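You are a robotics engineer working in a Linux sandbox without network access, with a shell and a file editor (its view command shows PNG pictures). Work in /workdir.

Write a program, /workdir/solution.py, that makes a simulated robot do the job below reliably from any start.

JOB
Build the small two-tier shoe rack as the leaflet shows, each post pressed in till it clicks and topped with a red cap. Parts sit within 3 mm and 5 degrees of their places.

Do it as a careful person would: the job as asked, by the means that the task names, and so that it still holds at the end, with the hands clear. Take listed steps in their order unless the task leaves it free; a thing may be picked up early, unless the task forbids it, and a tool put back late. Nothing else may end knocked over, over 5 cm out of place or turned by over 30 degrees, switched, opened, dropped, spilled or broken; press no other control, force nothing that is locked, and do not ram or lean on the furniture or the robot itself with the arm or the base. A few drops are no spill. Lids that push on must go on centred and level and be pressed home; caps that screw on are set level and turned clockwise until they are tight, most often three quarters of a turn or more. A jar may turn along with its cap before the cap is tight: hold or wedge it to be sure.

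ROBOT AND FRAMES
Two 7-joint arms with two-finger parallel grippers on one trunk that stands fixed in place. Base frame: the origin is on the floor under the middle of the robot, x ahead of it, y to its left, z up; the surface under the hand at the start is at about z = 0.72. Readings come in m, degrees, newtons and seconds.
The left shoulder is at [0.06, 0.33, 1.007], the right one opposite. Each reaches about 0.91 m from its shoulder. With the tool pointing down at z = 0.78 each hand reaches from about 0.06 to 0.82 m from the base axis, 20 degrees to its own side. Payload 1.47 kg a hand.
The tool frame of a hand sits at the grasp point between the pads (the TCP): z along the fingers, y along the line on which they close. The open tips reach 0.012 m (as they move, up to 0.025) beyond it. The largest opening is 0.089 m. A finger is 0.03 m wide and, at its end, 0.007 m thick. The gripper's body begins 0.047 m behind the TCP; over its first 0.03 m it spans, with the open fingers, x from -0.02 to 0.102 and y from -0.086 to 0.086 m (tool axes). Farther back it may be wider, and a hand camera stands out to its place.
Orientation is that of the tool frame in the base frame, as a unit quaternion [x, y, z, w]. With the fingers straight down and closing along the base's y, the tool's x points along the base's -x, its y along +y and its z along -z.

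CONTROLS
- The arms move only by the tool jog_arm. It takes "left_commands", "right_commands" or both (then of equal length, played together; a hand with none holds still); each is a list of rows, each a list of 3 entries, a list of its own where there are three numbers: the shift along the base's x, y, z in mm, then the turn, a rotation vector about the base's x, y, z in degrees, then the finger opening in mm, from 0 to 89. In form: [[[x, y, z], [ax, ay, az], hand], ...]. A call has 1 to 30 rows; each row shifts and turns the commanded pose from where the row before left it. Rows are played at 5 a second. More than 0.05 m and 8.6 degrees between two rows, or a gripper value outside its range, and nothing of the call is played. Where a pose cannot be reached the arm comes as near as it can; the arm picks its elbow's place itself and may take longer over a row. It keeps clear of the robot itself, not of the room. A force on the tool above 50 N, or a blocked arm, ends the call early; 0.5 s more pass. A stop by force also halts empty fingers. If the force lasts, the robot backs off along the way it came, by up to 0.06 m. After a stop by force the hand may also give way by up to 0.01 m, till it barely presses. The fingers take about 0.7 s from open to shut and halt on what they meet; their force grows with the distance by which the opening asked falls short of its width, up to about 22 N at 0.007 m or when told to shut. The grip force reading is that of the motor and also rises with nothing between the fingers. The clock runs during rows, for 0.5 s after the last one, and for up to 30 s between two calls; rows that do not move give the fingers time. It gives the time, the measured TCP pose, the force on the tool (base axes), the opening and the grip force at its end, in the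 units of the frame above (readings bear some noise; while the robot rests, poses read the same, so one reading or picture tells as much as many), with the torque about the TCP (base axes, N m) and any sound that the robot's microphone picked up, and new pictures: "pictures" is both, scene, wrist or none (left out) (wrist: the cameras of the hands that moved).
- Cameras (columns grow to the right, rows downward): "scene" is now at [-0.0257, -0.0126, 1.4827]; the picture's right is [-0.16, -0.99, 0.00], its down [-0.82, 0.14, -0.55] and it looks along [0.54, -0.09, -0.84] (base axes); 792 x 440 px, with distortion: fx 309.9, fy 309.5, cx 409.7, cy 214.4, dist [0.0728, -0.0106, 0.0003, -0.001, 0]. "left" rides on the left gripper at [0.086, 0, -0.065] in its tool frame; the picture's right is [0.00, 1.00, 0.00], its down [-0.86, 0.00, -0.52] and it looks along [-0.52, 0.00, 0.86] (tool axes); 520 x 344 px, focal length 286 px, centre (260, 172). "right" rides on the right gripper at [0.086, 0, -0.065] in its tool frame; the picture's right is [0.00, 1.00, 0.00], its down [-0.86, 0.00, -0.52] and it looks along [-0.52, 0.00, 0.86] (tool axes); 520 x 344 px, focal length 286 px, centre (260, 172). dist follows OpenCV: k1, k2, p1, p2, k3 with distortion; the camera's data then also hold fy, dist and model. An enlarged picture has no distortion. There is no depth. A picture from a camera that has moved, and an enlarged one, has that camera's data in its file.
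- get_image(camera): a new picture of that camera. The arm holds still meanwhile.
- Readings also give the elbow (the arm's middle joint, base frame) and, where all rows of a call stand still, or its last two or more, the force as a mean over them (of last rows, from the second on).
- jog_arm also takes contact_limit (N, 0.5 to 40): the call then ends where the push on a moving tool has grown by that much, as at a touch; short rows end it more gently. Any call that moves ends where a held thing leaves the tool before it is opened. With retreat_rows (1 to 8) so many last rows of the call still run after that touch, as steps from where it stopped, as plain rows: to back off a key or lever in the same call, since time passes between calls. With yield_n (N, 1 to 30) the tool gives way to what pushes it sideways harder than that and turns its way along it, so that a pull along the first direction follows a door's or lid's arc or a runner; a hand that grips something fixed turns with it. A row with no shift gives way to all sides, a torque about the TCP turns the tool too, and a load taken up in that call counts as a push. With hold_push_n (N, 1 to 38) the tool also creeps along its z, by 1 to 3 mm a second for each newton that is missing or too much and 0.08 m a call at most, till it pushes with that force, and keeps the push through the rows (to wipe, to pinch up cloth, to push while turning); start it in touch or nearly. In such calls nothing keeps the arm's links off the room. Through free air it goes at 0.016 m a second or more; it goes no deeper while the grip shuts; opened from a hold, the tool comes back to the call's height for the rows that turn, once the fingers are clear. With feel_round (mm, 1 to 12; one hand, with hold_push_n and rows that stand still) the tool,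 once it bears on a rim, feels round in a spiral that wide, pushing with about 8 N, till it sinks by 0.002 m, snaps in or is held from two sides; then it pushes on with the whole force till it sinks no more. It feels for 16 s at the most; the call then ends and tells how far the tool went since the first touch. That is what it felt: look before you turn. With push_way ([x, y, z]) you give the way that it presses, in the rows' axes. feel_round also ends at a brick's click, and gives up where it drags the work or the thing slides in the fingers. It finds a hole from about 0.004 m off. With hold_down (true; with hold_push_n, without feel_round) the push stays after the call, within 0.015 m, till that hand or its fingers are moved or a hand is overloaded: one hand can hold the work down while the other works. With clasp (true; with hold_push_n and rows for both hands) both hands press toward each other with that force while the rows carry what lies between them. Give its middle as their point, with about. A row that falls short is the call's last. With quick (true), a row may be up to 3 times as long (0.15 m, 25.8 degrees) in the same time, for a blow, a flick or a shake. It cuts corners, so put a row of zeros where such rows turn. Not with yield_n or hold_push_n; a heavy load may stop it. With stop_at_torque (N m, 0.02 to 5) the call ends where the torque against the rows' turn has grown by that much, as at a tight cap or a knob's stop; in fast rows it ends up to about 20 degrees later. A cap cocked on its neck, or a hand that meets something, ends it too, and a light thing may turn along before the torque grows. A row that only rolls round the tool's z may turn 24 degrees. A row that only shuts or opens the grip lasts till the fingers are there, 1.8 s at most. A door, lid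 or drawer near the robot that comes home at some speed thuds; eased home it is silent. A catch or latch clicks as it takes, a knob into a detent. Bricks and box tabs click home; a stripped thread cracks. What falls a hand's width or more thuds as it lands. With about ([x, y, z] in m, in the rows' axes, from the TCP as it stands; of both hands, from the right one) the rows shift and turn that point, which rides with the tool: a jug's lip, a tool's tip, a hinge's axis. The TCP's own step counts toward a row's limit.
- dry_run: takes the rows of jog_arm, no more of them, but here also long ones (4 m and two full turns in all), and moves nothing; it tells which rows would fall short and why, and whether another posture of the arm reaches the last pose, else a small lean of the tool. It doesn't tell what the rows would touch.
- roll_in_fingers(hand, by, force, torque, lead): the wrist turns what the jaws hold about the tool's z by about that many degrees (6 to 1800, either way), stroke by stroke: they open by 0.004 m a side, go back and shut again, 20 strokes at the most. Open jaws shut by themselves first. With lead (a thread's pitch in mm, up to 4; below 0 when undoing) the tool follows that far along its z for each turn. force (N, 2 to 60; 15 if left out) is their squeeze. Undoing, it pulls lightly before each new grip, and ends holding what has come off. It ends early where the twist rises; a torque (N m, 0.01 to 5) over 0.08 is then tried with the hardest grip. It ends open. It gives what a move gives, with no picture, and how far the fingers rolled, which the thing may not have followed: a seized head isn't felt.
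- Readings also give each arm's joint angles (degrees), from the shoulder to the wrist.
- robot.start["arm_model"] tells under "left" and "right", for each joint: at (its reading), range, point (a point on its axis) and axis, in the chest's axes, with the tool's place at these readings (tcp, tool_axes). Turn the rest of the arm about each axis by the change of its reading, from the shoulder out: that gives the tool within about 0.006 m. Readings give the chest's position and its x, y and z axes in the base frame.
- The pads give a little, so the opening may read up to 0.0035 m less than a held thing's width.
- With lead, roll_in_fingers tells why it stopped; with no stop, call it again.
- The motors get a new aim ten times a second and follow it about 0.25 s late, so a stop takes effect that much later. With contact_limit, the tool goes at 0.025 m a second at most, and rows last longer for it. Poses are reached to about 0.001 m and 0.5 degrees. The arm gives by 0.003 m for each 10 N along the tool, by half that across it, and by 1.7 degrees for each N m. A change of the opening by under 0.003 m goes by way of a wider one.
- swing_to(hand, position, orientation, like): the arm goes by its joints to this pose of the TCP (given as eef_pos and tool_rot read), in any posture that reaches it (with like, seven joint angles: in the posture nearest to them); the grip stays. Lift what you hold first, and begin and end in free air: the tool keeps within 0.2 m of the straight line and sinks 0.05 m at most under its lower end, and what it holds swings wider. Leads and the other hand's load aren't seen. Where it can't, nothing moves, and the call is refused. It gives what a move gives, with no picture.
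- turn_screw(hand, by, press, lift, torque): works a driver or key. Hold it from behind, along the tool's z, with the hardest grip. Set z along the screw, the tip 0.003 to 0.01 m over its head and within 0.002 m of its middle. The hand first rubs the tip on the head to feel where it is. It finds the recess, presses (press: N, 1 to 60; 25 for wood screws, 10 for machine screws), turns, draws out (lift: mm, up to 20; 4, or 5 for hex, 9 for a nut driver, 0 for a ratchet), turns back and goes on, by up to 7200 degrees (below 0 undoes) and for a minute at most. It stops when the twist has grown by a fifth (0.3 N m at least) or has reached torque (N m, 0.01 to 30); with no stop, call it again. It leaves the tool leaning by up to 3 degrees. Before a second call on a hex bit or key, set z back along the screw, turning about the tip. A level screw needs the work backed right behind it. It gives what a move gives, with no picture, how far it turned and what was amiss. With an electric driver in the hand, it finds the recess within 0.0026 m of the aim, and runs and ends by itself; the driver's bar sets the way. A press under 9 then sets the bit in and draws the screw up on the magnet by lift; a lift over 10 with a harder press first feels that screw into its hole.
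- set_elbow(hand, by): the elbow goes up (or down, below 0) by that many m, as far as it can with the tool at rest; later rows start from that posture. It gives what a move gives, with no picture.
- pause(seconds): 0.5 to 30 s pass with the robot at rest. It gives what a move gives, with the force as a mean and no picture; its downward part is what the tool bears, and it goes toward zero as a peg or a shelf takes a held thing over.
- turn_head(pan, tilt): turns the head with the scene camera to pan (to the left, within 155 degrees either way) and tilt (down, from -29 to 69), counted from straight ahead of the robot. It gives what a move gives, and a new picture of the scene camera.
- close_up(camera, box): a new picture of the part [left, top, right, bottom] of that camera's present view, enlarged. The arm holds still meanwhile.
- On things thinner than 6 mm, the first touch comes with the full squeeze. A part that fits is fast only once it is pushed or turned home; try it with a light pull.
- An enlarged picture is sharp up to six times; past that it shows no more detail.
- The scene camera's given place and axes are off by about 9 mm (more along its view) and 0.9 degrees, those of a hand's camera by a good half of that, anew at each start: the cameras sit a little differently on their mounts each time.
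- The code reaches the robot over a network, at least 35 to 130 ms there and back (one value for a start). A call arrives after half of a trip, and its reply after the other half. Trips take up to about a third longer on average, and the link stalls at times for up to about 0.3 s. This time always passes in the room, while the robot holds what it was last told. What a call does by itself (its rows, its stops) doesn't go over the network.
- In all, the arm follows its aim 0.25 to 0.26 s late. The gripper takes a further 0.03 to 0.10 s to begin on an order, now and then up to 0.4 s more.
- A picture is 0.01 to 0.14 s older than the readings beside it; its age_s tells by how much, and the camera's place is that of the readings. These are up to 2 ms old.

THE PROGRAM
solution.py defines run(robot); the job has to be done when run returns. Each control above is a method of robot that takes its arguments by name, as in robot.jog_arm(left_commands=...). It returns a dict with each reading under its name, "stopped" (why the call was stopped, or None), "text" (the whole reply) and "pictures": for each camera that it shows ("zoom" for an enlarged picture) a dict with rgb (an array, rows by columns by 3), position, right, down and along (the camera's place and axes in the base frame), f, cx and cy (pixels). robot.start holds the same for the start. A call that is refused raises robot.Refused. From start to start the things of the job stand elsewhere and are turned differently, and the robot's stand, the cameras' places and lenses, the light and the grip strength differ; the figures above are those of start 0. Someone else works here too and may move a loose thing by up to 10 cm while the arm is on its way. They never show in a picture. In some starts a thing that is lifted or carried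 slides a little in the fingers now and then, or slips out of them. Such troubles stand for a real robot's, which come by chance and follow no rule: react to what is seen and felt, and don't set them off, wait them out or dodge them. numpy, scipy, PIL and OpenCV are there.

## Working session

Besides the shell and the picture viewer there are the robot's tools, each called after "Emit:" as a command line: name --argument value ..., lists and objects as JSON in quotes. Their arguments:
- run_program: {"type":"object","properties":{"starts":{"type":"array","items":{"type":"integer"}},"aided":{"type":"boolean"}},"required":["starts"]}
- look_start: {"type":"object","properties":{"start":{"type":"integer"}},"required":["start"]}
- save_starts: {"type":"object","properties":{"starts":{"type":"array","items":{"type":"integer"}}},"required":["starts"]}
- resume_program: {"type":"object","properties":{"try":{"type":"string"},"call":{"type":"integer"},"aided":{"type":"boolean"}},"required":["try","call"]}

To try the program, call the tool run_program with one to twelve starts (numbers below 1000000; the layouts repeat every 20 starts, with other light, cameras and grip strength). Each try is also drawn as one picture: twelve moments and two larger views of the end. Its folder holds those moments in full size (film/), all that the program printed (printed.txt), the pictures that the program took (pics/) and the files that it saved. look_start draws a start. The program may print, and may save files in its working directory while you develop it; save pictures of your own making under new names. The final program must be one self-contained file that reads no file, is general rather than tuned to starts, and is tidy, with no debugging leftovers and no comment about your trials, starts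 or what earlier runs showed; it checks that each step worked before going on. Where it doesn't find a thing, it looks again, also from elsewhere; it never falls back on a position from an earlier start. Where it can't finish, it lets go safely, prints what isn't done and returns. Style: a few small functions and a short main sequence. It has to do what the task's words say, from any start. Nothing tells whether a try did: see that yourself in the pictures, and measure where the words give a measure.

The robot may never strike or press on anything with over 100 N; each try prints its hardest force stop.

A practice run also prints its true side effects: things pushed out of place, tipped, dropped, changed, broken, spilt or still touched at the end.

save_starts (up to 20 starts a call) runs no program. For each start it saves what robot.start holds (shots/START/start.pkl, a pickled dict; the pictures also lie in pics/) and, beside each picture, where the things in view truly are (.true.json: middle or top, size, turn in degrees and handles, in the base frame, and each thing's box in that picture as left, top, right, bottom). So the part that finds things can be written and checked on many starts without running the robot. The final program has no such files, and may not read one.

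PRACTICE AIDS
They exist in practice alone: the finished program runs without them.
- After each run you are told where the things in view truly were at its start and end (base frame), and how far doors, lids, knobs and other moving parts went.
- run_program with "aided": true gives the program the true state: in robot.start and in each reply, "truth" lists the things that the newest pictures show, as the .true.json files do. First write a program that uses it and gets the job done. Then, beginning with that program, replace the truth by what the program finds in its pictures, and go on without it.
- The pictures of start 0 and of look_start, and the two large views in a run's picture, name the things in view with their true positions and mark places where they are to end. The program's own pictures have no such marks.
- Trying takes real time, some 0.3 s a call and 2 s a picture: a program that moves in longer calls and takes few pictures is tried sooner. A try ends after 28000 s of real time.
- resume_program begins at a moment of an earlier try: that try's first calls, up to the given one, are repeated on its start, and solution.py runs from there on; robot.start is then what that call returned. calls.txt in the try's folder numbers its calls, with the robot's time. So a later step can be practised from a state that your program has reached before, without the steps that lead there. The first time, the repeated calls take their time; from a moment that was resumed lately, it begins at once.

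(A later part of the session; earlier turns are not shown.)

View /workdir/m.png

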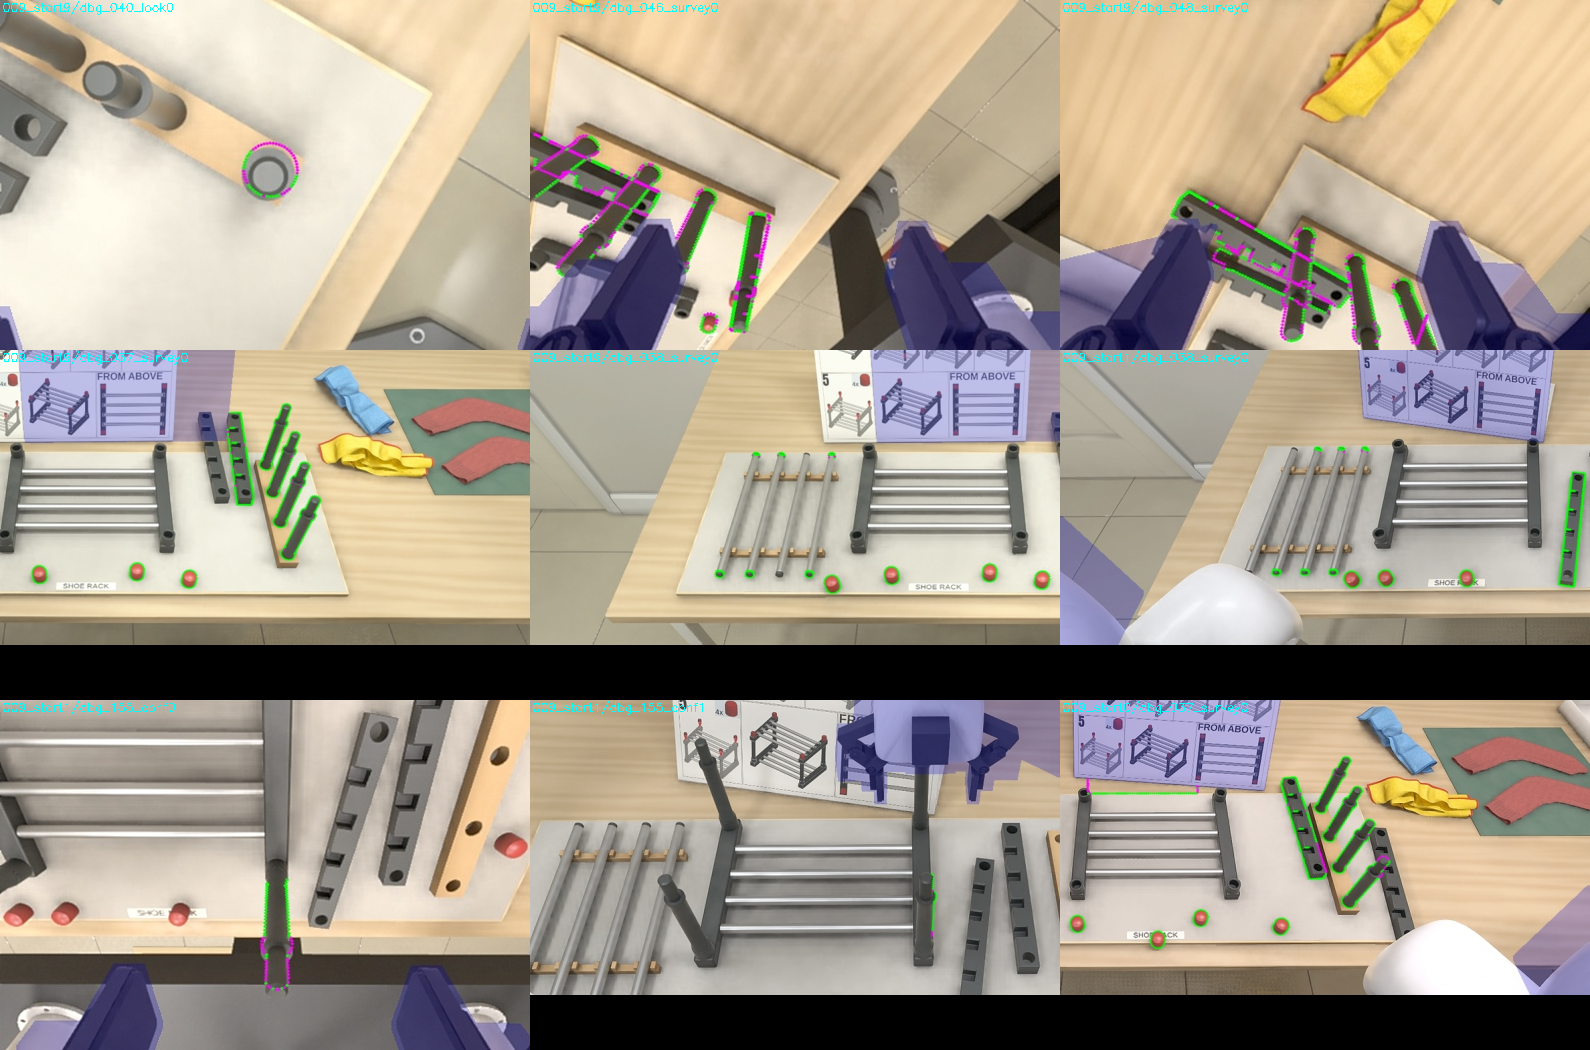

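```bash
cd /workdir && ls && wc -l src/*.py wrap.py && cat build.sh ed.py && cat src/1_parts.py src/2_*.py
```

```text
__pycache__
build.sh
cal0.pkl
dev.py
ed.py
geo.py
geo2.py
geo3.py
lay.py
m.jpg
m.png
mont.py
pics
pr.sh
rack.py
runs
shots
show.py
solution.py
src
start0
t1.py
t2.py
t3.py
t4.py
t5.py
t6.py
vis0.py
wrap.py
  204 src/1_parts.py
  334 src/2_vision.py
  190 src/3_arms.py
  168 src/4_bench.py
  174 src/5_plan.py
  328 src/6_job.py
  106 wrap.py
 1504 total
#!/bin/bash
# build.sh [dev|final]
cd /workdir; cat src/[1-6]_*.py > rack.py
if [ "$1" = final ]; then cp rack.py solution.py; else cat > solution.py <<'F'
import sys; sys.path.insert(0,'/workdir')
from wrap import run
F
fi
python3 -c "import ast;ast.parse(open('rack.py').read())"
def sub(p,*pairs):
    p='/workdir/'+p; s=open(p).read()
    for a,b in pairs:
        assert a in s,(p,a); s=s.replace(a,b)
    open(p,'w').write(s)
def cut(p,a,b,new):
    p='/workdir/'+p; s=open(p).read(); i=s.index(a); j=s.index(b,i) if b else len(s); open(p,'w').write(s[:i]+new+s[j:])
P1,P2,P3,P4,P5,P6=['src/'+n+'.py' for n in '1_parts 2_vision 3_arms 4_bench 5_plan 6_job'.split()]
"""Builds the two-tier shoe rack in the leaflet's order: posts, rails, rods, caps.

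Parts are found by fitting their outlines to the pictures. Each is looked at before it is
taken, measured again in the fingers, lowered gently into its place and then checked.
Lengths are in metres, angles in degrees, and a pose is a 4 x 4 matrix.
"""
from dataclasses import dataclass, field
from functools import cached_property
from itertools import product

import cv2
import numpy as np
from numpy.linalg import inv, norm
from scipy import ndimage
from scipy.spatial.transform import Rotation


class Setback(Exception):
    """A step went wrong in a way that a fresh look and another try may mend."""


# ---------------------------------------------------------------- geometry

X, Y, Z = np.eye(3)


def pose(position=(0, 0, 0), turn=(0, 0, 0)):
    frame = np.eye(4)
    frame[:3, :3] = Rotation.from_rotvec(turn, degrees=True).as_matrix()
    frame[:3, 3] = position
    return frame


def pose_of_axes(position, *axes):
    frame = pose(position)
    frame[:3, :3] = Rotation.from_matrix(np.column_stack(axes)).as_matrix()
    return frame


def apply(frame, points):
    return np.asarray(points) @ np.swapaxes(frame[..., :3, :3], -1, -2) + frame[..., None, :3, 3]


def shifted(frame, shift):
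    moved = frame.copy()
    moved[..., :3, 3] += shift
    return moved


def turn_between(start, end):
    return Rotation.from_matrix(end[:3, :3] @ start[:3, :3].T).as_rotvec(degrees=True)


def distance(one, other):
    return norm(one[:3, 3] - other[:3, 3])


def unit(vectors):
    return vectors / np.maximum(norm(vectors, axis=-1, keepdims=True), 1e-9)


def dot(a, b):
    return (a * b).sum(-1)


def box(xs, ys, zs):
    return np.array(list(product(xs, ys, zs)), float)


def chain(start, end, radius, step=0.012):
    """A row of balls, each as (x, y, z, radius)."""
    centres = np.linspace(start, end, int(norm(np.subtract(end, start)) / step) + 2)
    return np.column_stack([centres, np.full(len(centres), radius)])


def ring(count=24):
    angles = np.linspace(0, 2 * np.pi, count, endpoint=False)
    return np.outer(np.cos(angles), Y) + np.outer(np.sin(angles), Z)


def lathe(*profile):
    """The corners of a body of revolution about x, from (x, radius) pairs."""
    return np.vstack([x * X + radius * ring() for x, radius in profile])


# ---------------------------------------------------------------- the parts


@dataclass(eq=False)
class Shape:
    """What a camera sees of a thing."""
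    pieces: list                                # convex bodies whose outline shows
    blanks: list = field(default_factory=list)  # convex bodies that only hide
    marks: list = field(default_factory=list)   # edges on its faces: (point, tangent, facing)
    colour: str = "dark"


@dataclass(eq=False)
class Kind:
    """A kind of part. Its long axis is x, about its middle."""
    name: str
    shape: Shape
    half: float       # half its length
    radius: float
    width: float      # where it is gripped
    opening: float    # of the fingers, before and after
    pinch: float      # where along x it is gripped
    depth: float      # how far the fingertips go down past that point
    engage: float     # how far it slides into its place
    push: float       # the force that sets it home, N
    heights: tuple    # of its middle over the board as it rests: as delivered, then elsewhere
    seats: list       # its places, in the lower tier's frame
    round: bool = True


@dataclass(eq=False)
class Part:
    kind: Kind
    pose: np.ndarray

    @property
    def stands(self):
        return abs(self.pose[2, 0]) > 0.9

    @property
    def shape(self):
        return STANDING_POST if self.kind is POST and self.stands else self.kind.shape

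    def bodies(self):
        return [apply(self.pose, body) for body in self.shape.pieces + self.shape.blanks]

    def balls(self):
        reach = self.kind.half - self.kind.radius / 2
        return chain(*apply(self.pose, [-reach * X, reach * X]), self.kind.radius)


UPRIGHT = pose(turn=-90 * Y)
HALF_TURN = pose(turn=180 * Z)
CORNERS = [(0.105, 0.14), (-0.105, 0.14), (0.105, -0.14), (-0.105, -0.14)]
NOTCHES = (0.066, 0.022, -0.022, -0.066)
NOTCH_HALF = 0.0086


def tier_shape():
    """The lower tier, about the point on the board under its middle."""
    bar = np.vstack([box((-0.116, 0.116), (-0.0108, 0.0108), (0.024,)),
                     box((-0.115, 0.115), (-0.01, 0.01), (0.0012,)),
                     box((-0.1177, 0.1177), (-0.0108, 0.0108), (0.004, 0.0222)),
                     box((-0.116, 0.116), (-0.0126, 0.0126), (0.004, 0.0222))])
    socket = apply(UPRIGHT, lathe((0.022, 0.0127), (0.0413, 0.0127), (0.042, 0.012)))
    return Shape([bar + y * Y for y in (-0.14, 0.14)] + [socket + (x, y, 0) for x, y in CORNERS],
                 [box((x - 0.006, x + 0.006), (-0.128, 0.128), (0.007, 0.019)) for x in NOTCHES])


def post_shape():
    return Shape([lathe((-0.0815, 0.0054), (-0.0795, 0.0074), (-0.0645, 0.0074)),
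                  lathe((-0.0645, 0.0114), (-0.0615, 0.0114), (-0.053, 0.0096)),
                  lathe((-0.053, 0.0096), (0.0405, 0.0096)),
                  lathe((0.039, 0.0096), (0.042, 0.0114), (0.0455, 0.0114)),
                  lathe((0.0455, 0.0074), (0.0795, 0.0074), (0.0815, 0.0054))])


def rail_shape():
    """A rail with its notches on top, open towards +y."""
    ends = sorted([-0.118, 0.118] + [x + s * NOTCH_HALF for x in NOTCHES for s in (-1, 1)])
    side, top, chamfer = 0.0131, 0.0105, 0.002
    pieces = [box((ends[0], ends[-1]), (-side, side), (-top, -0.003)),
              box((ends[0], ends[-1]), (-side, -0.003), (-top, top))]
    pieces += [box(ends[i:i + 2], (-side, side), (-top, top)) for i in range(0, 10, 2)]
    marks = [((x + s * (NOTCH_HALF - chamfer), y, top - chamfer), s * Y, (-s, 0, 0.1))
             for x in NOTCHES for s in (-1, 1) for y in np.linspace(0.004, 0.0115, 6)]
    return Shape(pieces, marks=marks)


def rod_shape():
    """A steel rod, known by its two black tips."""
    tips = [lathe((s * 0.1365, 0.0063), (s * 0.1417, 0.0063), (s * 0.1427, 0.0053)) for s in (-1, 1)]
    marks = [(s * 0.1365 * X + 0.0062 * out, np.cross(out, -s * X), out)
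             for s in (-1, 1) for out in ring(32)]
    return Shape(tips, [lathe((-0.1365, 0.0061), (0.1365, 0.0061))], marks)


def cap_shape():
    """A cap, open towards -x."""
    return Shape([lathe((-0.0116, 0.012), (0.0046, 0.012), (0.0086, 0.0107), (0.0116, 0.001))],
                 colour="red")


TIER = tier_shape()
STANDING_POST = Shape(post_shape().pieces[1:])  # its foot is down a hole
LEAFLET = Shape([box((0, 0.002), (-0.21, 0.21), (0, 0.297))], colour="pale")
POST = Kind("post", post_shape(), half=0.0815, radius=0.0114, width=0.0148, opening=0.036,
            pinch=0.0625, depth=0.015, engage=0.017, push=9, heights=(0.0825, 0.0114, 0.0004),
            seats=[pose((x, y, 0.1065)) @ UPRIGHT for x, y in CORNERS])
RAIL = Kind("rail", rail_shape(), half=0.118, radius=0.013, width=0.026, opening=0.034,
            pinch=0, depth=0.009, engage=0.036, push=7, heights=(0.0108, -0.0002), round=False,
            seats=[pose((0, 0.14, 0.163), 180 * Z), pose((0, -0.14, 0.163))])
ROD = Kind("rod", rod_shape(), half=0.1427, radius=0.0063, width=0.0122, opening=0.026,
           pinch=0, depth=0.013, engage=0.014, push=5, heights=(0.016, 0.0063, -0.0047),
           seats=[pose((x, 0, 0.1663), 90 * Z) for x in NOTCHES])
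CAP = Kind("cap", cap_shape(), half=0.0116, radius=0.012, width=0.0236, opening=0.036,
           pinch=0, depth=0.0095, engage=0.014, push=10, heights=(0.0116, 0.0006),
           seats=[pose((x, y, 0.1855)) @ UPRIGHT for x, y in CORNERS])
STEPS = (POST, RAIL, ROD, CAP)


# ---------------------------------------------------------------- fitting outlines to pictures

EDGE_NOISE = 0.0004


class View:
    """An undistorted picture, its camera's pose, and what spoils parts of it."""

    def __init__(self, picture, mount):
        rgb = picture["rgb"].astype(np.float32)
        self.light = {"dark": cv2.GaussianBlur(rgb.mean(2), (0, 0), 0.8),
                      "red": cv2.GaussianBlur(100 - 100 * redness(rgb), (0, 0), 0.8),
                      "pale": cv2.GaussianBlur(255 - rgb[..., 2], (0, 0), 0.8)}
        self.size = np.array(rgb.shape[1::-1])
        self.focal = picture["f"]
        self.centre = np.array([picture["cx"], picture["cy"]]) - 0.5
        self.given = camera_pose(picture)
        self.pose = self.given @ mount
        self.covered = self.mask([])    # by the robot
        self.cluttered = self.mask([])  # by other parts

    def pixels(self, points):
        """Where points of the camera's frame show."""
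        return self.centre + self.focal * points[..., :2] / np.maximum(points[..., 2:], 0.01)

    def project(self, points):
        return self.pixels((points - self.pose[:3, 3]) @ self.pose[:3, :3])

    def point_at(self, pixel, height):
        ray = self.pose[:3, :3] @ np.append((pixel - self.centre) / self.focal, 1)
        return self.pose[:3, 3] + ray * (height - self.pose[2, 3]) / ray[2]

    def mask(self, outlines, grow=0):
        mask = np.zeros(self.size[::-1], np.uint8)
        for corners in outlines:
            hull = cv2.convexHull(np.clip(corners * 16, -1e7, 1e7).astype(np.int32))
            cv2.fillConvexPoly(mask, hull, 1, shift=4)
        return cv2.dilate(mask, np.ones((2 * grow + 1,) * 2, np.uint8))

    def shows(self, points):
        """Whether these points lie in the picture with nothing known in the way."""
        return not sample(self.covered | self.cluttered, self.project(points), 1).any()

    def mask_of(self, bodies, grow=2):
        ahead = [b for b in bodies if ((b - self.pose[:3, 3]) @ self.pose[:3, 2]).max() > 0.01]
        return self.mask([self.project(body) for body in ahead], grow)

    @cached_property
    def darkness(self):
        """How much darker each spot is than the ground around it, from 0 to 1."""
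        width = int(0.09 * self.focal / (self.pose[2, 3] - 0.7)) | 1
        grey = self.light["dark"] + 1
        return 1 - grey / cv2.morphologyEx(grey, cv2.MORPH_CLOSE, np.ones((width, width), np.uint8))

    @cached_property
    def edge_maps(self):
        """For each of 16 directions, how steeply the picture turns lighter that way near by."""
        down, right = np.gradient(np.log(self.light["dark"] + 15))
        steep, angle = np.hypot(down, right), np.arctan2(down, right)
        width = 2 * round(0.0025 * self.focal / (self.pose[2, 3] - 0.65)) + 1
        return np.array([cv2.dilate(steep * (np.cos(angle - way) > 0.94), np.ones((width, width)))
                         for way in np.arange(16) * np.pi / 8])


def camera_pose(picture):
    return pose_of_axes(picture["position"], picture["right"], picture["down"], picture["along"])


def redness(rgb):
    red, green, blue = np.moveaxis(rgb, -1, 0)
    return (red - np.maximum(green, blue)) / (red + 12)


def sample(image, pixels, outside=0, order=0):
    return ndimage.map_coordinates(image, [pixels[..., 1], pixels[..., 0]], order=order,
                                   cval=outside)


def hull_samples(corners, pixels, spacing=3):
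    """Evenly spaced points on a convex body's outline, with their outward normals."""
    first = cv2.convexHull(pixels.astype(np.float32), returnPoints=False)[:, 0]
    second = np.roll(first, -1)
    sides = pixels[second] - pixels[first]
    run = np.append(0, np.cumsum(norm(sides, axis=1)))
    spacing = max(spacing, run[-1] / 400)
    steps = np.arange(spacing / 2, run[-1], spacing)
    k = np.searchsorted(run, steps) - 1
    share = ((steps - run[k]) / np.diff(run)[k])[:, None]
    points = corners[first[k]] * (1 - share) + corners[second[k]] * share
    return points, unit(sides[k, ::-1] * (1, -1))


def visible_edges(shape, view, seen):
    """The shape's points on edges that should show, normals to the light side, which are marks."""
    def shows(points):
        return view.pixels(apply(seen, points))

    points, normals = map(np.vstack, zip(*[hull_samples(p, shows(p)) for p in shape.pieces]))
    spoilt = view.mask([shows(body) for body in shape.pieces + shape.blanks])
    if shape.colour == "dark":
        spoilt |= view.cluttered
    free = sample(spoilt, shows(points) + 2.5 * normals, 1) == 0
    points, normals = points[free], normals[free]
    is_mark = np.zeros(len(points), bool)
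    if shape.marks:
        at, tangent, facing = np.swapaxes(np.array(shape.marks, float), 0, 1)
        front = dot(unit(facing), unit(inv(seen)[:3, 3] - at)) > 0.2
        along = unit(shows(at + 1e-4 * tangent) - shows(at))
        points = np.vstack([points, at[front]])
        normals = np.vstack([normals, along[front, ::-1] * (-1, 1)])
        is_mark = np.append(is_mark, np.ones(front.sum(), bool))
    pixels = shows(points)
    inside = (pixels > 4).all(1) & (pixels < view.size - 5).all(1)
    keep = inside & (sample(view.covered, pixels, 1) == 0)
    return points[keep], normals[keep], is_mark[keep]


@dataclass
class Edges:
    """Points of a shape and the picture's edges that were matched to them."""
    points: np.ndarray
    normals: np.ndarray
    pixels: np.ndarray
    scale: np.ndarray     # metres a pixel
    strength: np.ndarray  # of the step in brightness; 0 where there is none
    is_mark: np.ndarray

    def misfit(self, view, seen):
        return dot(view.pixels(apply(seen, self.points)) - self.pixels, self.normals) * self.scale


def match_edges(shape, view, seen, reach):
    """Finds, within reach of each edge of the shape, the best step from dark to light."""
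    points, normals, is_mark = visible_edges(shape, view, seen)
    placed = apply(seen, points)
    pixels, scale = view.pixels(placed), placed[:, 2] / view.focal
    span = np.clip(reach / np.median(scale), 2.5, 80) if len(points) else 2.5
    offsets = np.arange(-span - 1.5, span + 1.6, 0.5)
    lines = pixels[:, None] + offsets[:, None] * normals[:, None]
    profile = sample(view.light[shape.colour], lines, np.nan, order=1)
    slope = np.nan_to_num((profile[:, 3:] - profile[:, :-3]) / (profile[:, 3:] + 15))
    offsets = (offsets[3:] + offsets[:-3]) / 2
    peak = (slope[:, 1:-1] >= slope[:, :-2]) & (slope[:, 1:-1] >= slope[:, 2:])
    merit = peak * slope[:, 1:-1] * np.exp(-0.5 * (offsets[1:-1] / span) ** 2)
    rows, k = np.arange(len(points)), merit.argmax(1) + 1
    rise = np.nan_to_num(profile[:, 3:] - profile[:, :-3])
    a, b, c = (rise[rows, k + i] for i in (-1, 0, 1))
    offset = offsets[k] + 0.25 * np.clip((a - c) / np.minimum(a - 2 * b + c, -1e-6), -4, 4)
    strength = np.where(merit[rows, k - 1] > 0.035, slope[rows, k], 0)
    return Edges(points, normals, pixels + offset[:, None] * normals, scale, strength, is_mark)


def align(shape, views, model, slack, reaches):
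    """Finds the unknowns for which model(unknowns), the shape's pose in each camera, fits best."""
    values, ones = np.zeros(len(slack)), np.eye(len(slack))
    for reach in reaches:
        found = [match_edges(shape, view, seen, reach)
                 for view, seen in zip(views, model(values * slack))]
        worth = np.concatenate([(e.strength > 0) * min(1, 40 / max(len(e.scale), 1)) for e in found])

        def misfits(guess):
            return np.concatenate([edges.misfit(view, seen) for edges, view, seen
                                   in zip(found, views, model(guess * slack))]) / EDGE_NOISE

        for _ in range(3):
            now = misfits(values)
            slopes = np.array([(misfits(values + 1e-3 * one) - now) / 1e-3 for one in ones])
            weighted = slopes * worth / (1 + (now * EDGE_NOISE * 4 / reach) ** 2)
            values = values - np.linalg.solve(weighted @ slopes.T + ones, weighted @ now + values)
    return values * slack


def support(shape, frame, views, among=None, clear=0.05):
    """The share of the shape's visible edges, or of those picked, that the pictures bear out."""
    agree = []
    for view in views:
        seen = inv(view.pose) @ frame
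        edges = match_edges(shape, view, seen, 0.002)
        close = abs(edges.misfit(view, seen)) < np.maximum(0.0008, edges.scale)
        score = close * np.minimum(edges.strength / clear, 1)
        agree += list(score[among(edges)] if among else score)
    return sum(agree) / max(len(agree), 6 if among else 12)


def nudge(values):
    return pose(values[:3], values[3:6])


def fit(shape, start, views, slack, axes=None, reaches=(0.008, 0.004, 0.002, 0.0012)):
    """Refines a pose. The slack is three shifts and three turns, in the given axes."""
    axes = pose(start[:3, 3]) if axes is None else axes
    held, cameras = inv(axes) @ start, [inv(view.pose) @ axes for view in views]

    def model(values):
        moved = nudge(values) @ held
        return [camera @ moved for camera in cameras]

    return axes @ nudge(align(shape, views, model, np.array(slack), reaches)) @ held


def best_fit(shape, starts, views, slack, enough=0.8, **options):
    """Fits from one start after another until one is good. Gives the best pose and its support."""
    best = None, -1
    for start in starts:
        frame = fit(shape, start, views, slack, **options)
        best = max(best, (frame, support(shape, frame, views)), key=lambda found: found[1])
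        if best[1] >= enough:
            break
    return best


# ---------------------------------------------------------------- searching pictures


def grid(middle, half_x, half_y, height, step=0.003):
    xs, ys = (np.arange(-half, half, step) for half in (half_x, half_y))
    return box(xs + middle[0], ys + middle[1], (height,))


def stick_scores(kind, view, middles, stance):
    """How well the picture's edges show the flanks and the ends of sticks with these middles."""
    def edge(points, tangent, outward):
        pixels = view.project(points)
        step, out = (view.project(points + 1e-3 * way[:, None]) - pixels for way in (tangent, outward))
        normal = step[..., ::-1] * (1, -1)
        normal *= np.sign(dot(normal, out))[..., None]
        way = np.round(np.arctan2(normal[..., 1], normal[..., 0]) * 8 / np.pi) % 16
        return ndimage.map_coordinates(view.edge_maps, [way, pixels[..., 1], pixels[..., 0]], order=0)

    def rim(outward):
        return (middles + outward * (outward @ corners.T).max(1, keepdims=True))[:, None]

    corners = np.vstack(Part(kind, shifted(stance, -stance[:3, 3])).bodies())
    axis, sight = np.tile(stance[:3, 0], (len(middles), 1)), middles - view.pose[:3, 3]
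    side = unit(np.cross(axis, sight))
    tip, along = unit(np.cross(sight, side)), np.outer(np.linspace(-0.8, 0.8, 12), kind.half * axis[0])
    def mean(steepness):
        return np.minimum(np.hstack(steepness) / 0.15, 1).mean(1)

    ends = [edge(rim(s * tip), side, s * tip) for s in (1, -1)]
    if kind is not ROD:
        return mean([edge(rim(s * side) + along, axis, s * side) for s in (1, -1)]), mean(ends)
    # On shiny steel any two edges count that run all along it, and so do the tips' inner ends.
    lines = [mean([1.5 * edge(rim(out * side) + along, axis, s * side)])
             for out in (-1, 0, 1) for s in (1, -1)]
    ends += [edge(rim(s * tip) - 0.01 * s * tip[:, None], side, -s * tip) for s in (1, -1)]
    return np.sort(lines, axis=0)[-2:].mean(0), mean(ends)


def stick_guesses(kind, view, middles, stances, count):
    """The likeliest poses of a stick with dark ends, from its possible middles and orientations."""
    dark = np.uint8((view.darkness > 0.3) & (view.covered == 0) & (view.cluttered == 0))
    scored = []
    for stance in stances:
        spots = middles
        for end in (1, -1):
            tips = spots + end * (kind.half - 0.004) * stance[:3, 0]
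            spots = spots[sample(dark, view.project(tips)) > 0]
        if len(spots):
            flanks, ends = stick_scores(kind, view, spots, stance)
            scores = flanks * ends if kind is ROD else 0.8 * flanks + 0.2 * ends
            scored += [(scores[k], shifted(stance, spots[k])) for k in np.flatnonzero(scores > 0.45)]
    guesses = []
    for _, frame in sorted(scored, key=lambda entry: -entry[0]):
        if all(distance(frame, other) > 0.02 for other in guesses):
            guesses.append(frame)
        if len(guesses) == count:
            break
    return guesses


def belief(part, view):
    """How sure it is that a part fitted to a view is real; over 0.5 it is taken to be."""
    kind, share = part.kind, support(part.shape, part.pose, [view])
    if kind is CAP:
        return share + 0.1
    if kind is ROD:
        return share * stick_scores(ROD, view, part.pose[None, :3, 3], part.pose)[0][0] - 0.1
    inside = view.mask_of(part.bodies(), 0) > 0
    shown = inside & (view.covered == 0) & (view.cluttered == 0)
    if shown.sum() <= 0.5 * inside.sum() or view.darkness[shown].mean() < 0.25:
        return 0
    return min(share, support(part.shape, part.pose, [view],
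                              lambda edges: abs(edges.points[:, 0]) > 0.75 * kind.half))


def red_guesses(view, height):
    """The middles of red blobs of a cap's size."""
    red = (view.light["red"] < 58) & (view.covered == 0)
    _, _, stats, centres = cv2.connectedComponentsWithStats(red.astype(np.uint8))
    spots = []
    for (_, _, width, tall, area), centre in zip(stats[1:], centres[1:]):
        spot = view.point_at(centre, height)
        size = np.sqrt(area) * ((spot - view.pose[:3, 3]) @ view.pose[:3, 2]) / view.focal
        if 0.009 < size < 0.042 and area > 0.3 * max(width, tall) ** 2:
            spots.append(spot)
    return spots


def cap_end_agrees(frame, view):
    """Whether the end of a cap that faces the camera shows a dark bore just if it should."""
    facing = frame[:3, 0] @ unit(view.pose[:3, 3] - frame[:3, 3])
    bore, rim = (np.median(sample(view.light["dark"], view.project(apply(frame, lathe((x, radius))))))
                 for x, radius in [(np.sign(facing) * CAP.half, r) for r in (0.005, 0.0095)])
    return abs(facing) < 0.3 or (bore < 0.7 * rim) == (facing < 0)


def refit(part, views, board):
    """The loose part as these views show it, resting on the board or the table, and its support."""
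    kind, frames, near = part.kind, [part.pose], views[0].camera != "scene"

    def fitted(start, rise):
        lean, turn = (0.3, 0.1) if Part(kind, start).stands else (1.5, 4 if kind is not CAP else 20)
        return fit(part.shape, start, views, (0.01, 0.01, rise, lean, lean, turn))

    def merit(frame):
        if kind is CAP:
            return (support(kind.shape, frame, views) + 0.5 * cap_end_agrees(frame, views[0])
                    + 0.03 * frame[2, 0])
        return support(part.shape, frame, views, lambda edges: edges.is_mark, 0.15)

    if kind is RAIL:
        frames.append(part.pose @ HALF_TURN)
    if kind is CAP and near:
        stances = [UPRIGHT, inv(UPRIGHT)] + [pose(turn=yaw * Z) for yaw in range(0, 360, 30)]
        frames = [shifted(stance, part.pose[:3, 3]) for stance in stances]
    frame = max((fitted(start, 0.005 if near else 0.0002) for start in frames), key=merit)
    drop = min((frame[2, 3] - board - height for height in kind.heights), key=abs)
    if abs(drop) < 0.0055:
        sight = frame[:3, 3] - views[0].pose[:3, 3]
        frame = fitted(shifted(frame, -drop * sight / sight[2]), 0.0002)
    return Part(kind, frame), support(part.shape, frame, views)
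```

```bash
cd /workdir && cat src/3_*.py src/4_*.py
```

```text
# ---------------------------------------------------------------- the arms

SIDES = {"left": 1, "right": -1}
DOWN = pose(turn=180 * Y)
HAND_CAMERA = pose_of_axes((0.086, 0, -0.065), Y, (-0.856, 0, -0.517), (-0.517, 0, 0.856))
UPPER_ARM, FOREARM, WRIST_OFFSET, TOOL_LENGTH = 0.2977, 0.3511, 0.076, 0.247
WIDE_OPEN = 0.089
REST_JOINTS = [-57, -26, 0, 128, 0, 78, 3]


def tool_turn(yaw, tilt=0):
    """Fingers down, turned about the vertical, then tilted towards the camera's side."""
    return pose(turn=yaw * Z) @ DOWN @ pose(turn=tilt * Y)


def finger_boxes(opening):
    """The fingers as boxes in the tool's frame, each as its x, y and z ranges."""
    gap, tip = opening / 2, 0.025 - 0.013 * (opening / WIDE_OPEN) ** 3
    steps = [(0.015, 0.008, tip - 0.02, tip), (0.015, 0.02, -0.03, tip - 0.02),
             (0.02, 0.042, -0.06, tip - 0.04)]
    return [((-half, half), sorted((s * gap, s * (gap + thick))), (top, end))
            for half, thick, top, end in steps for s in (-1, 1)]


def hand_boxes(opening):
    return finger_boxes(opening) + [((-0.025, 0.025), (-0.066, 0.066), (-0.1, -0.045)),
                                    ((-0.043, 0.043), (-0.058, 0.058), (-0.3, -0.1)),
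                                    ((-0.062, -0.03), (-0.02, 0.02), (-0.15, -0.08)),
                                    ((0.03, 0.107), (-0.025, 0.025), (-0.125, -0.044))]


def box_gaps(frames, boxes, balls):
    """For each frame, the least gap between its boxes and the balls."""
    boxes = np.array(boxes, np.float32)
    local = abs(apply(inv(frames), balls[:, :3]).astype(np.float32)[:, :, None] - boxes.mean(2))
    beyond = local - np.ptp(boxes, axis=2) / 2
    gaps = norm(np.maximum(beyond, 0), axis=-1) + np.minimum(beyond.max(-1), 0)
    return (gaps.min(2) - balls[:, 3]).min(1)


class Rig:
    """The robot, its latest readings, and how its cameras truly sit on their mounts."""

    def __init__(self, robot):
        self.robot = robot
        self.readings = dict(robot.start)
        self.pictures = dict(robot.start["pictures"])
        self.mounts = {camera: pose() for camera in ("scene", *SIDES)}
        self.hands = [Hand(self, side) for side in SIDES]
        self.sounds = []

    def call(self, control, **arguments):
        reply = getattr(self.robot, control)(**arguments)
        self.readings.update(reply)
        self.pictures.update(reply.get("pictures") or {})
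        self.sounds.append(str(reply.get("heard", "")))
        return reply

    def view(self, camera, points):
        """A new picture, enlarged as far as it can be with these points in it."""
        whole = dict(self.pictures[camera])
        if camera in SIDES:
            frame = self.hand(camera).pose @ HAND_CAMERA
            whole.update(zip(("right", "down", "along", "position"), frame[:3].T))
        wide = View(whole, self.mounts[camera])
        pixels = np.clip(wide.project(np.asarray(points)), 0, wide.size)
        half = np.clip(np.max((np.ptp(pixels, axis=0) + 16) / wide.size), 1 / 6, 1) * wide.size / 2
        middle = np.clip((pixels.min(0) + pixels.max(0)) / 2, half, wide.size - half)
        corners = np.round([*(middle - half), *(middle + half)], 1).tolist()
        view = View(self.call("close_up", camera=camera, box=corners)["pictures"]["zoom"],
                    self.mounts[camera])
        view.camera = camera
        hands = [self.hand(camera)] if camera in SIDES else self.hands
        view.covered = view.mask_of([b for hand in hands for b in hand.bodies(camera in SIDES)], 3)
        return view

    def hand(self, side):
        return next(hand for hand in self.hands if hand.side == side)


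class Hand:
    """One arm: its geometry and its plain moves."""

    def __init__(self, rig, side):
        self.rig, self.side, self.sign = rig, side, SIDES[side]
        chest = pose_of_axes(rig.readings["chest position"], *rig.readings["chest axes"])
        self.shoulder = apply(chest, [rig.readings["arm_model"][side]["point"][0]])[0]
        self.rest = shifted(tool_turn(180 + 60 * self.sign), (0.25, 0.62 * self.sign, 1.05))
        self.asked = WIDE_OPEN

    def reading(self, name):
        return np.array(self.rig.readings[f"{self.side}_{name}"])

    @property
    def pose(self):
        turn = Rotation.from_quat(self.reading("tool_rot")).as_rotvec(degrees=True)
        return pose(self.reading("eef_pos"), turn)

    def bodies(self, fingers_only):
        opening = float(self.reading("opening"))
        boxes = finger_boxes(opening) if fingers_only else hand_boxes(opening)
        bodies = [apply(self.pose, box(*ranges)) for ranges in boxes]
        if not fingers_only:
            cube, wrist = box(*[(-0.055, 0.055)] * 3), self.posture(self.pose)[0]
            bodies.append(np.vstack([cube + wrist, cube + self.reading("elbow")]))
        return bodies

    def posture(self, tools):
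        """For tool poses: the wrist's place, the reach to spare, and the last joint's twist."""
        along = tools[..., :3, 2]
        flange = tools[..., :3, 3] - TOOL_LENGTH * along
        level = unit((flange - self.shoulder) * (1, 1, 0))
        outward = unit(level - dot(level, along)[..., None] * along)
        wrist = flange - WRIST_OFFSET * outward
        spare = UPPER_ARM + FOREARM - norm(wrist - self.shoulder, axis=-1)
        twist = np.arctan2(dot(outward, tools[..., :3, 1]), dot(outward, tools[..., :3, 0]))
        return wrist, spare, np.degrees(twist)

    def route(self, targets, step=0.04):
        """The poses from here through the targets, turning the way that the wrist allows."""
        poses, twist = [self.pose], self.sign * self.reading("joint angles")[6]
        for end in targets:
            start, turn = poses[-1], turn_between(poses[-1], end)

            def leg(count, spin):
                shares = np.linspace(0, 1, count + 1)[:, None]
                turns = (Rotation.from_rotvec(shares * spin * Z, degrees=True)
                         * Rotation.from_rotvec(shares * turn, degrees=True))
                frames = np.tile(start, (count + 1, 1, 1))
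                frames[:, :3, :3] = turns.as_matrix() @ start[:3, :3]
                return shifted(frames, shares * (end[:3, 3] - start[:3, 3]))

            twists = np.unwrap(self.posture(leg(24, 0))[2], period=360)
            twist += twists[-1] - twists[0]
            spin = -360 * np.sign(twist) if abs(twist) > 184 else 0
            twist += spin
            fine = leg(24, spin)
            angle = sum(norm(turn_between(a, b)) for a, b in zip(fine, fine[1:]))
            poses += list(leg(int(max(distance(start, end) / step, angle / 7.5)) + 1, spin)[1:])
        return np.array(poses)

    def play(self, rows, **limits):
        """Plays rows of (shift, turn). Tells whether they all ran."""
        rows = [[(1000 * np.array(shift)).tolist(), np.array(turn, float).tolist(), 1000 * self.asked]
                for shift, turn in rows]
        return not any(self.rig.call("jog_arm", **{f"{self.side}_commands": rows[k:k + 30]},
                                     **limits)["stopped"] for k in range(0, len(rows), 30))

    def move(self, *targets, step=0.04):
        """Goes through the targets. Tells whether it arrived."""
        poses = self.route(targets, step)
        self.play([(b[:3, 3] - a[:3, 3], turn_between(a, b)) for a, b in zip(poses, poses[1:])])
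        return distance(self.pose, poses[-1]) < 0.012 and norm(turn_between(self.pose, poses[-1])) < 4

    def settle(self, target):
        """Goes to a pose near by and takes out what error is left."""
        self.move(target, step=0.02)
        for _ in range(3):
            now = self.pose
            shift, turn = target[:3, 3] - now[:3, 3], turn_between(now, target)
            if norm(shift) < 0.0006 and norm(turn) < 0.2:
                return
            self.move(shifted(pose(turn=0.7 * turn) @ shifted(now, -now[:3, 3]),
                              now[:3, 3] + 0.7 * shift))
        if distance(self.pose, target) > 0.004:
            raise Setback("the hand did not get where it should")

    def lower(self, drop, force, step):
        """Goes straight down until it feels this force. Tells whether it got all the way."""
        count = int(drop / step) + 1
        return self.play([(-drop / count * Z, 0 * Z)] * count, contact_limit=force)

    def press(self, force, **feeling):
        self.play([(0 * Z, 0 * Z)] * 6, hold_push_n=force, push_way=[0, 0, -1], **feeling)

    def fingers(self, opening):
        self.asked = opening
        self.play([(0 * Z, 0 * Z)] * 2)

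    def holds(self, kind):
        return kind.width - 0.0035 < self.reading("opening") < 2 * kind.radius + 0.0035

    def unfold(self):
        """Swings to the resting pose, with the elbow up and the wrist untwisted."""
        if abs(self.reading("joint angles") - REST_JOINTS).max() > 15:
            self.rig.call("swing_to", hand=self.side, position=self.rest[:3, 3].tolist(),
                          orientation=Rotation.from_matrix(self.rest[:3, :3]).as_quat().tolist(),
                          like=REST_JOINTS)


# ---------------------------------------------------------------- what is where

BOARD_HEIGHT = 0.731
FLAT_SLACK = (0.01, 0.01, 0.0002, 0.05, 0.05, 3)
LYING = [pose(turn=yaw * Z) for yaw in range(0, 180, 2)]


class Bench:
    """The rack as far as it is built, the loose parts and the leaflet."""

    def __init__(self, rig):
        self.rig = rig
        self.rack = None     # the lower tier's pose
        self.origin = None   # its pose when first seen
        self.leaflet = None
        self.built = []      # (kind, index of its seat)
        self.loose = []
        self.refuted = []    # finds that a close look did not bear out

    @property
    def board(self):
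        return self.rack[2, 3]

    def open_seats(self, kind):
        return [k for k in range(len(kind.seats)) if (kind, k) not in self.built]

    def built_parts(self):
        return [Part(kind, self.rack @ kind.seats[k]) for kind, k in self.built]

    def rack_shape(self):
        shape = Shape(list(TIER.pieces), list(TIER.blanks))
        for kind, k in self.built:
            bodies = shape.pieces if kind in (POST, RAIL) else shape.blanks
            bodies += Part(kind, kind.seats[k]).bodies()
        return shape

    def rack_bodies(self):
        shape = self.rack_shape()
        return [apply(self.rack, body) for body in shape.pieces + shape.blanks]

    def leaflet_bodies(self):
        return [] if self.leaflet is None else [apply(self.leaflet, LEAFLET.pieces[0])]

    def note_clutter(self, view, but=None, rack=True):
        """Marks where other known things show in the view."""
        bodies = [body for part in self.loose if part is not but for body in part.bodies()]
        view.cluttered = view.mask_of(bodies + (self.rack_bodies() if rack else []), 1)
        return view

    def balls(self, but=None):
        """Everything that a hand must keep clear of."""
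        tier = [chain((-0.108, y, 0.012), (0.108, y, 0.012), 0.013) for y in (-0.14, 0.14)]
        tier += [chain((x, -0.13, 0.013), (x, 0.13, 0.013), 0.006, 0.02) for x in NOTCHES]
        tier += [[(x, y, 0.03, 0.013)] for x, y in CORNERS]
        groups = [(self.rack, np.vstack(tier))]
        if self.leaflet is not None:
            groups += [(self.leaflet, chain((0.005, -0.205, z), (0.005, 0.205, z), 0.016, 0.03))
                       for z in np.linspace(0.01, 0.29, 10)]
        balls = [np.column_stack([apply(frame, b[:, :3]), b[:, 3]]) for frame, b in groups]
        return np.vstack(balls + [part.balls() for part in self.built_parts() + self.loose
                                  if part is not but])

    def area(self, sideways=(-0.62, 0.56)):
        """The corners of the space in which parts may lie, or of a stretch of it."""
        return apply(self.origin, np.vstack([box((-0.27, 0.34), sideways, (0,)),
                                             box((0.2,), np.clip(sideways, -0.42, 0.2), (0.17,))]))

    def find_rack(self, view, middles):
        """Finds the lower tier in a view by its two dark bars."""
        height = middles[0, 2] - 0.012
        bars = [bar if bar[0, 0] > 0 else bar @ HALF_TURN
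                for bar in stick_guesses(RAIL, view, middles, LYING, 8)]
        guesses = [shifted(bar @ pose(0.14 * side * Y), (height - bar[2, 3]) * Z)
                   for bar in bars for side in (-1, 1)]
        frame, share = best_fit(self.rack_shape(), guesses, [view], (0.01, 0.01, 0.01, 1, 1, 3))
        if share > 0.55:
            self.rack = pose((*frame[:2, 3], height), np.degrees(np.arctan2(*frame[1::-1, 0])) * Z)
        return share > 0.55

    def follow_rack(self, view):
        """Updates the rack's pose from the scene camera's view, in case it was moved."""
        frame, share = best_fit(self.rack_shape(), [self.rack], [view], FLAT_SLACK)
        if share > 0.55:
            self.rack = frame
            return
        view.cluttered = view.mask([])
        if not self.find_rack(view, grid(self.rack[:2, 3], 0.2, 0.32, self.board + 0.012)):
            raise Setback("the rack is not to be seen")
        self.rack = fit(self.rack_shape(), self.rack, [view], FLAT_SLACK)

    def calibrate(self, views, mount_slack, rack_slack, reaches):
        """Fits the rack's pose and the mounts of the cameras named in mount_slack together."""
        cameras = list(mount_slack)

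        def mount(values, camera):
            change = values[6 + 6 * cameras.index(camera):] if camera in cameras else np.zeros(6)
            return self.rig.mounts[camera] @ nudge(change)

        def model(values):
            rack = self.rack @ nudge(values)
            return [inv(view.given @ mount(values, view.camera)) @ rack for view in views]

        slack = np.concatenate([rack_slack] + [np.repeat(mount_slack[c], 3) for c in cameras])
        values = align(self.rack_shape(), views, model, slack, reaches)
        self.rack = self.rack @ nudge(values)
        self.rig.mounts = {camera: mount(values, camera) for camera in self.rig.mounts}
        for view in views:
            view.pose = view.given @ self.rig.mounts[view.camera]
        return min(support(self.rack_shape(), self.rack, [view]) for view in views)

    def find_leaflet(self, view):
        """Finds the leaflet that leans behind the rack."""
        starts = [self.rack @ pose((x, y, -0.011), 27 * Y)
                  for x in (0.17, 0.21, 0.25) for y in (-0.05, 0, -0.1, 0.05)]
        frame, share = best_fit(LEAFLET, starts, [view], (0.03, 0.03, 0.001, 0.1, 2, 6), 0.6,
                                reaches=(0.03, 0.015, 0.008, 0.004, 0.002))
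        self.leaflet = frame if share > 0.3 else starts[0]

    def survey(self, view):
        """Checks the loose parts that the view should show, and searches it for the missing ones."""
        view.covered |= view.mask_of(self.leaflet_bodies(), 1)
        for part in list(self.loose):
            if self.note_clutter(view, but=part).shows(apply(part.pose, np.outer((-1, 0, 1), X) * part.kind.half)):
                part.pose = fit(part.shape, part.pose, [view], FLAT_SLACK)
                if support(part.shape, part.pose, [view]) < 0.45:
                    self.loose.remove(part)
        searches = [(POST, [UPRIGHT], 0), (RAIL, LYING, 0), (ROD, LYING, 0), (CAP, [UPRIGHT], 0),
                    (POST, LYING, 1), (ROD, LYING, 1)]
        for kind, stances, level in searches:
            while self.missing(kind) > 0:
                if not self.find_parts(kind, self.note_clutter(view), stances, kind.heights[level]):
                    break

    def missing(self, kind):
        return len(self.open_seats(kind)) - len(self.loose_parts(kind))

    def loose_parts(self, kind):
        return [part for part in self.loose if part.kind is kind]

    def find_parts(self, kind, view, stances, height):
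        """Adds the parts of a kind that fit the view well. Tells whether there were any."""
        low, high = self.area().min(0)[:2], self.area().max(0)[:2]
        if kind is CAP:
            view.covered |= view.mask_of([body for part in self.built_parts() if part.kind is CAP
                                          for body in part.bodies()], 4)
            guesses = [shifted(UPRIGHT, spot) for spot in red_guesses(view, self.board + height)
                       if (low < spot[:2]).all() and (spot[:2] < high).all()]
        else:
            middles = grid((low + high) / 2, *(high - low) / 2, self.board + height)
            middles = middles[sample(view.covered, view.project(middles), 1) == 0]
            guesses = stick_guesses(kind, view, middles, stances, 16)
        parts = [refit(Part(kind, guess), [view], self.board)[0] for guess in guesses]
        count = len(self.loose)
        for part in sorted(parts, key=lambda part: -belief(part, view)):
            refuted = any(other.kind is kind and distance(other.pose, part.pose) < 0.015
                          for other in self.refuted)
            if (self.missing(kind) > 0 and not refuted and not self.collides(part)
                    and belief(part, self.note_clutter(view)) > 0.5):
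                self.loose.append(part)
        return len(self.loose) > count

    def collides(self, part):
        """Whether the part would lie within another one."""
        mine, others = part.balls(), self.balls(but=part)
        gaps = norm(mine[:, None, :3] - others[:, :3], axis=-1) - mine[:, None, 3] - others[:, 3]
        return gaps.min() < -0.008
```

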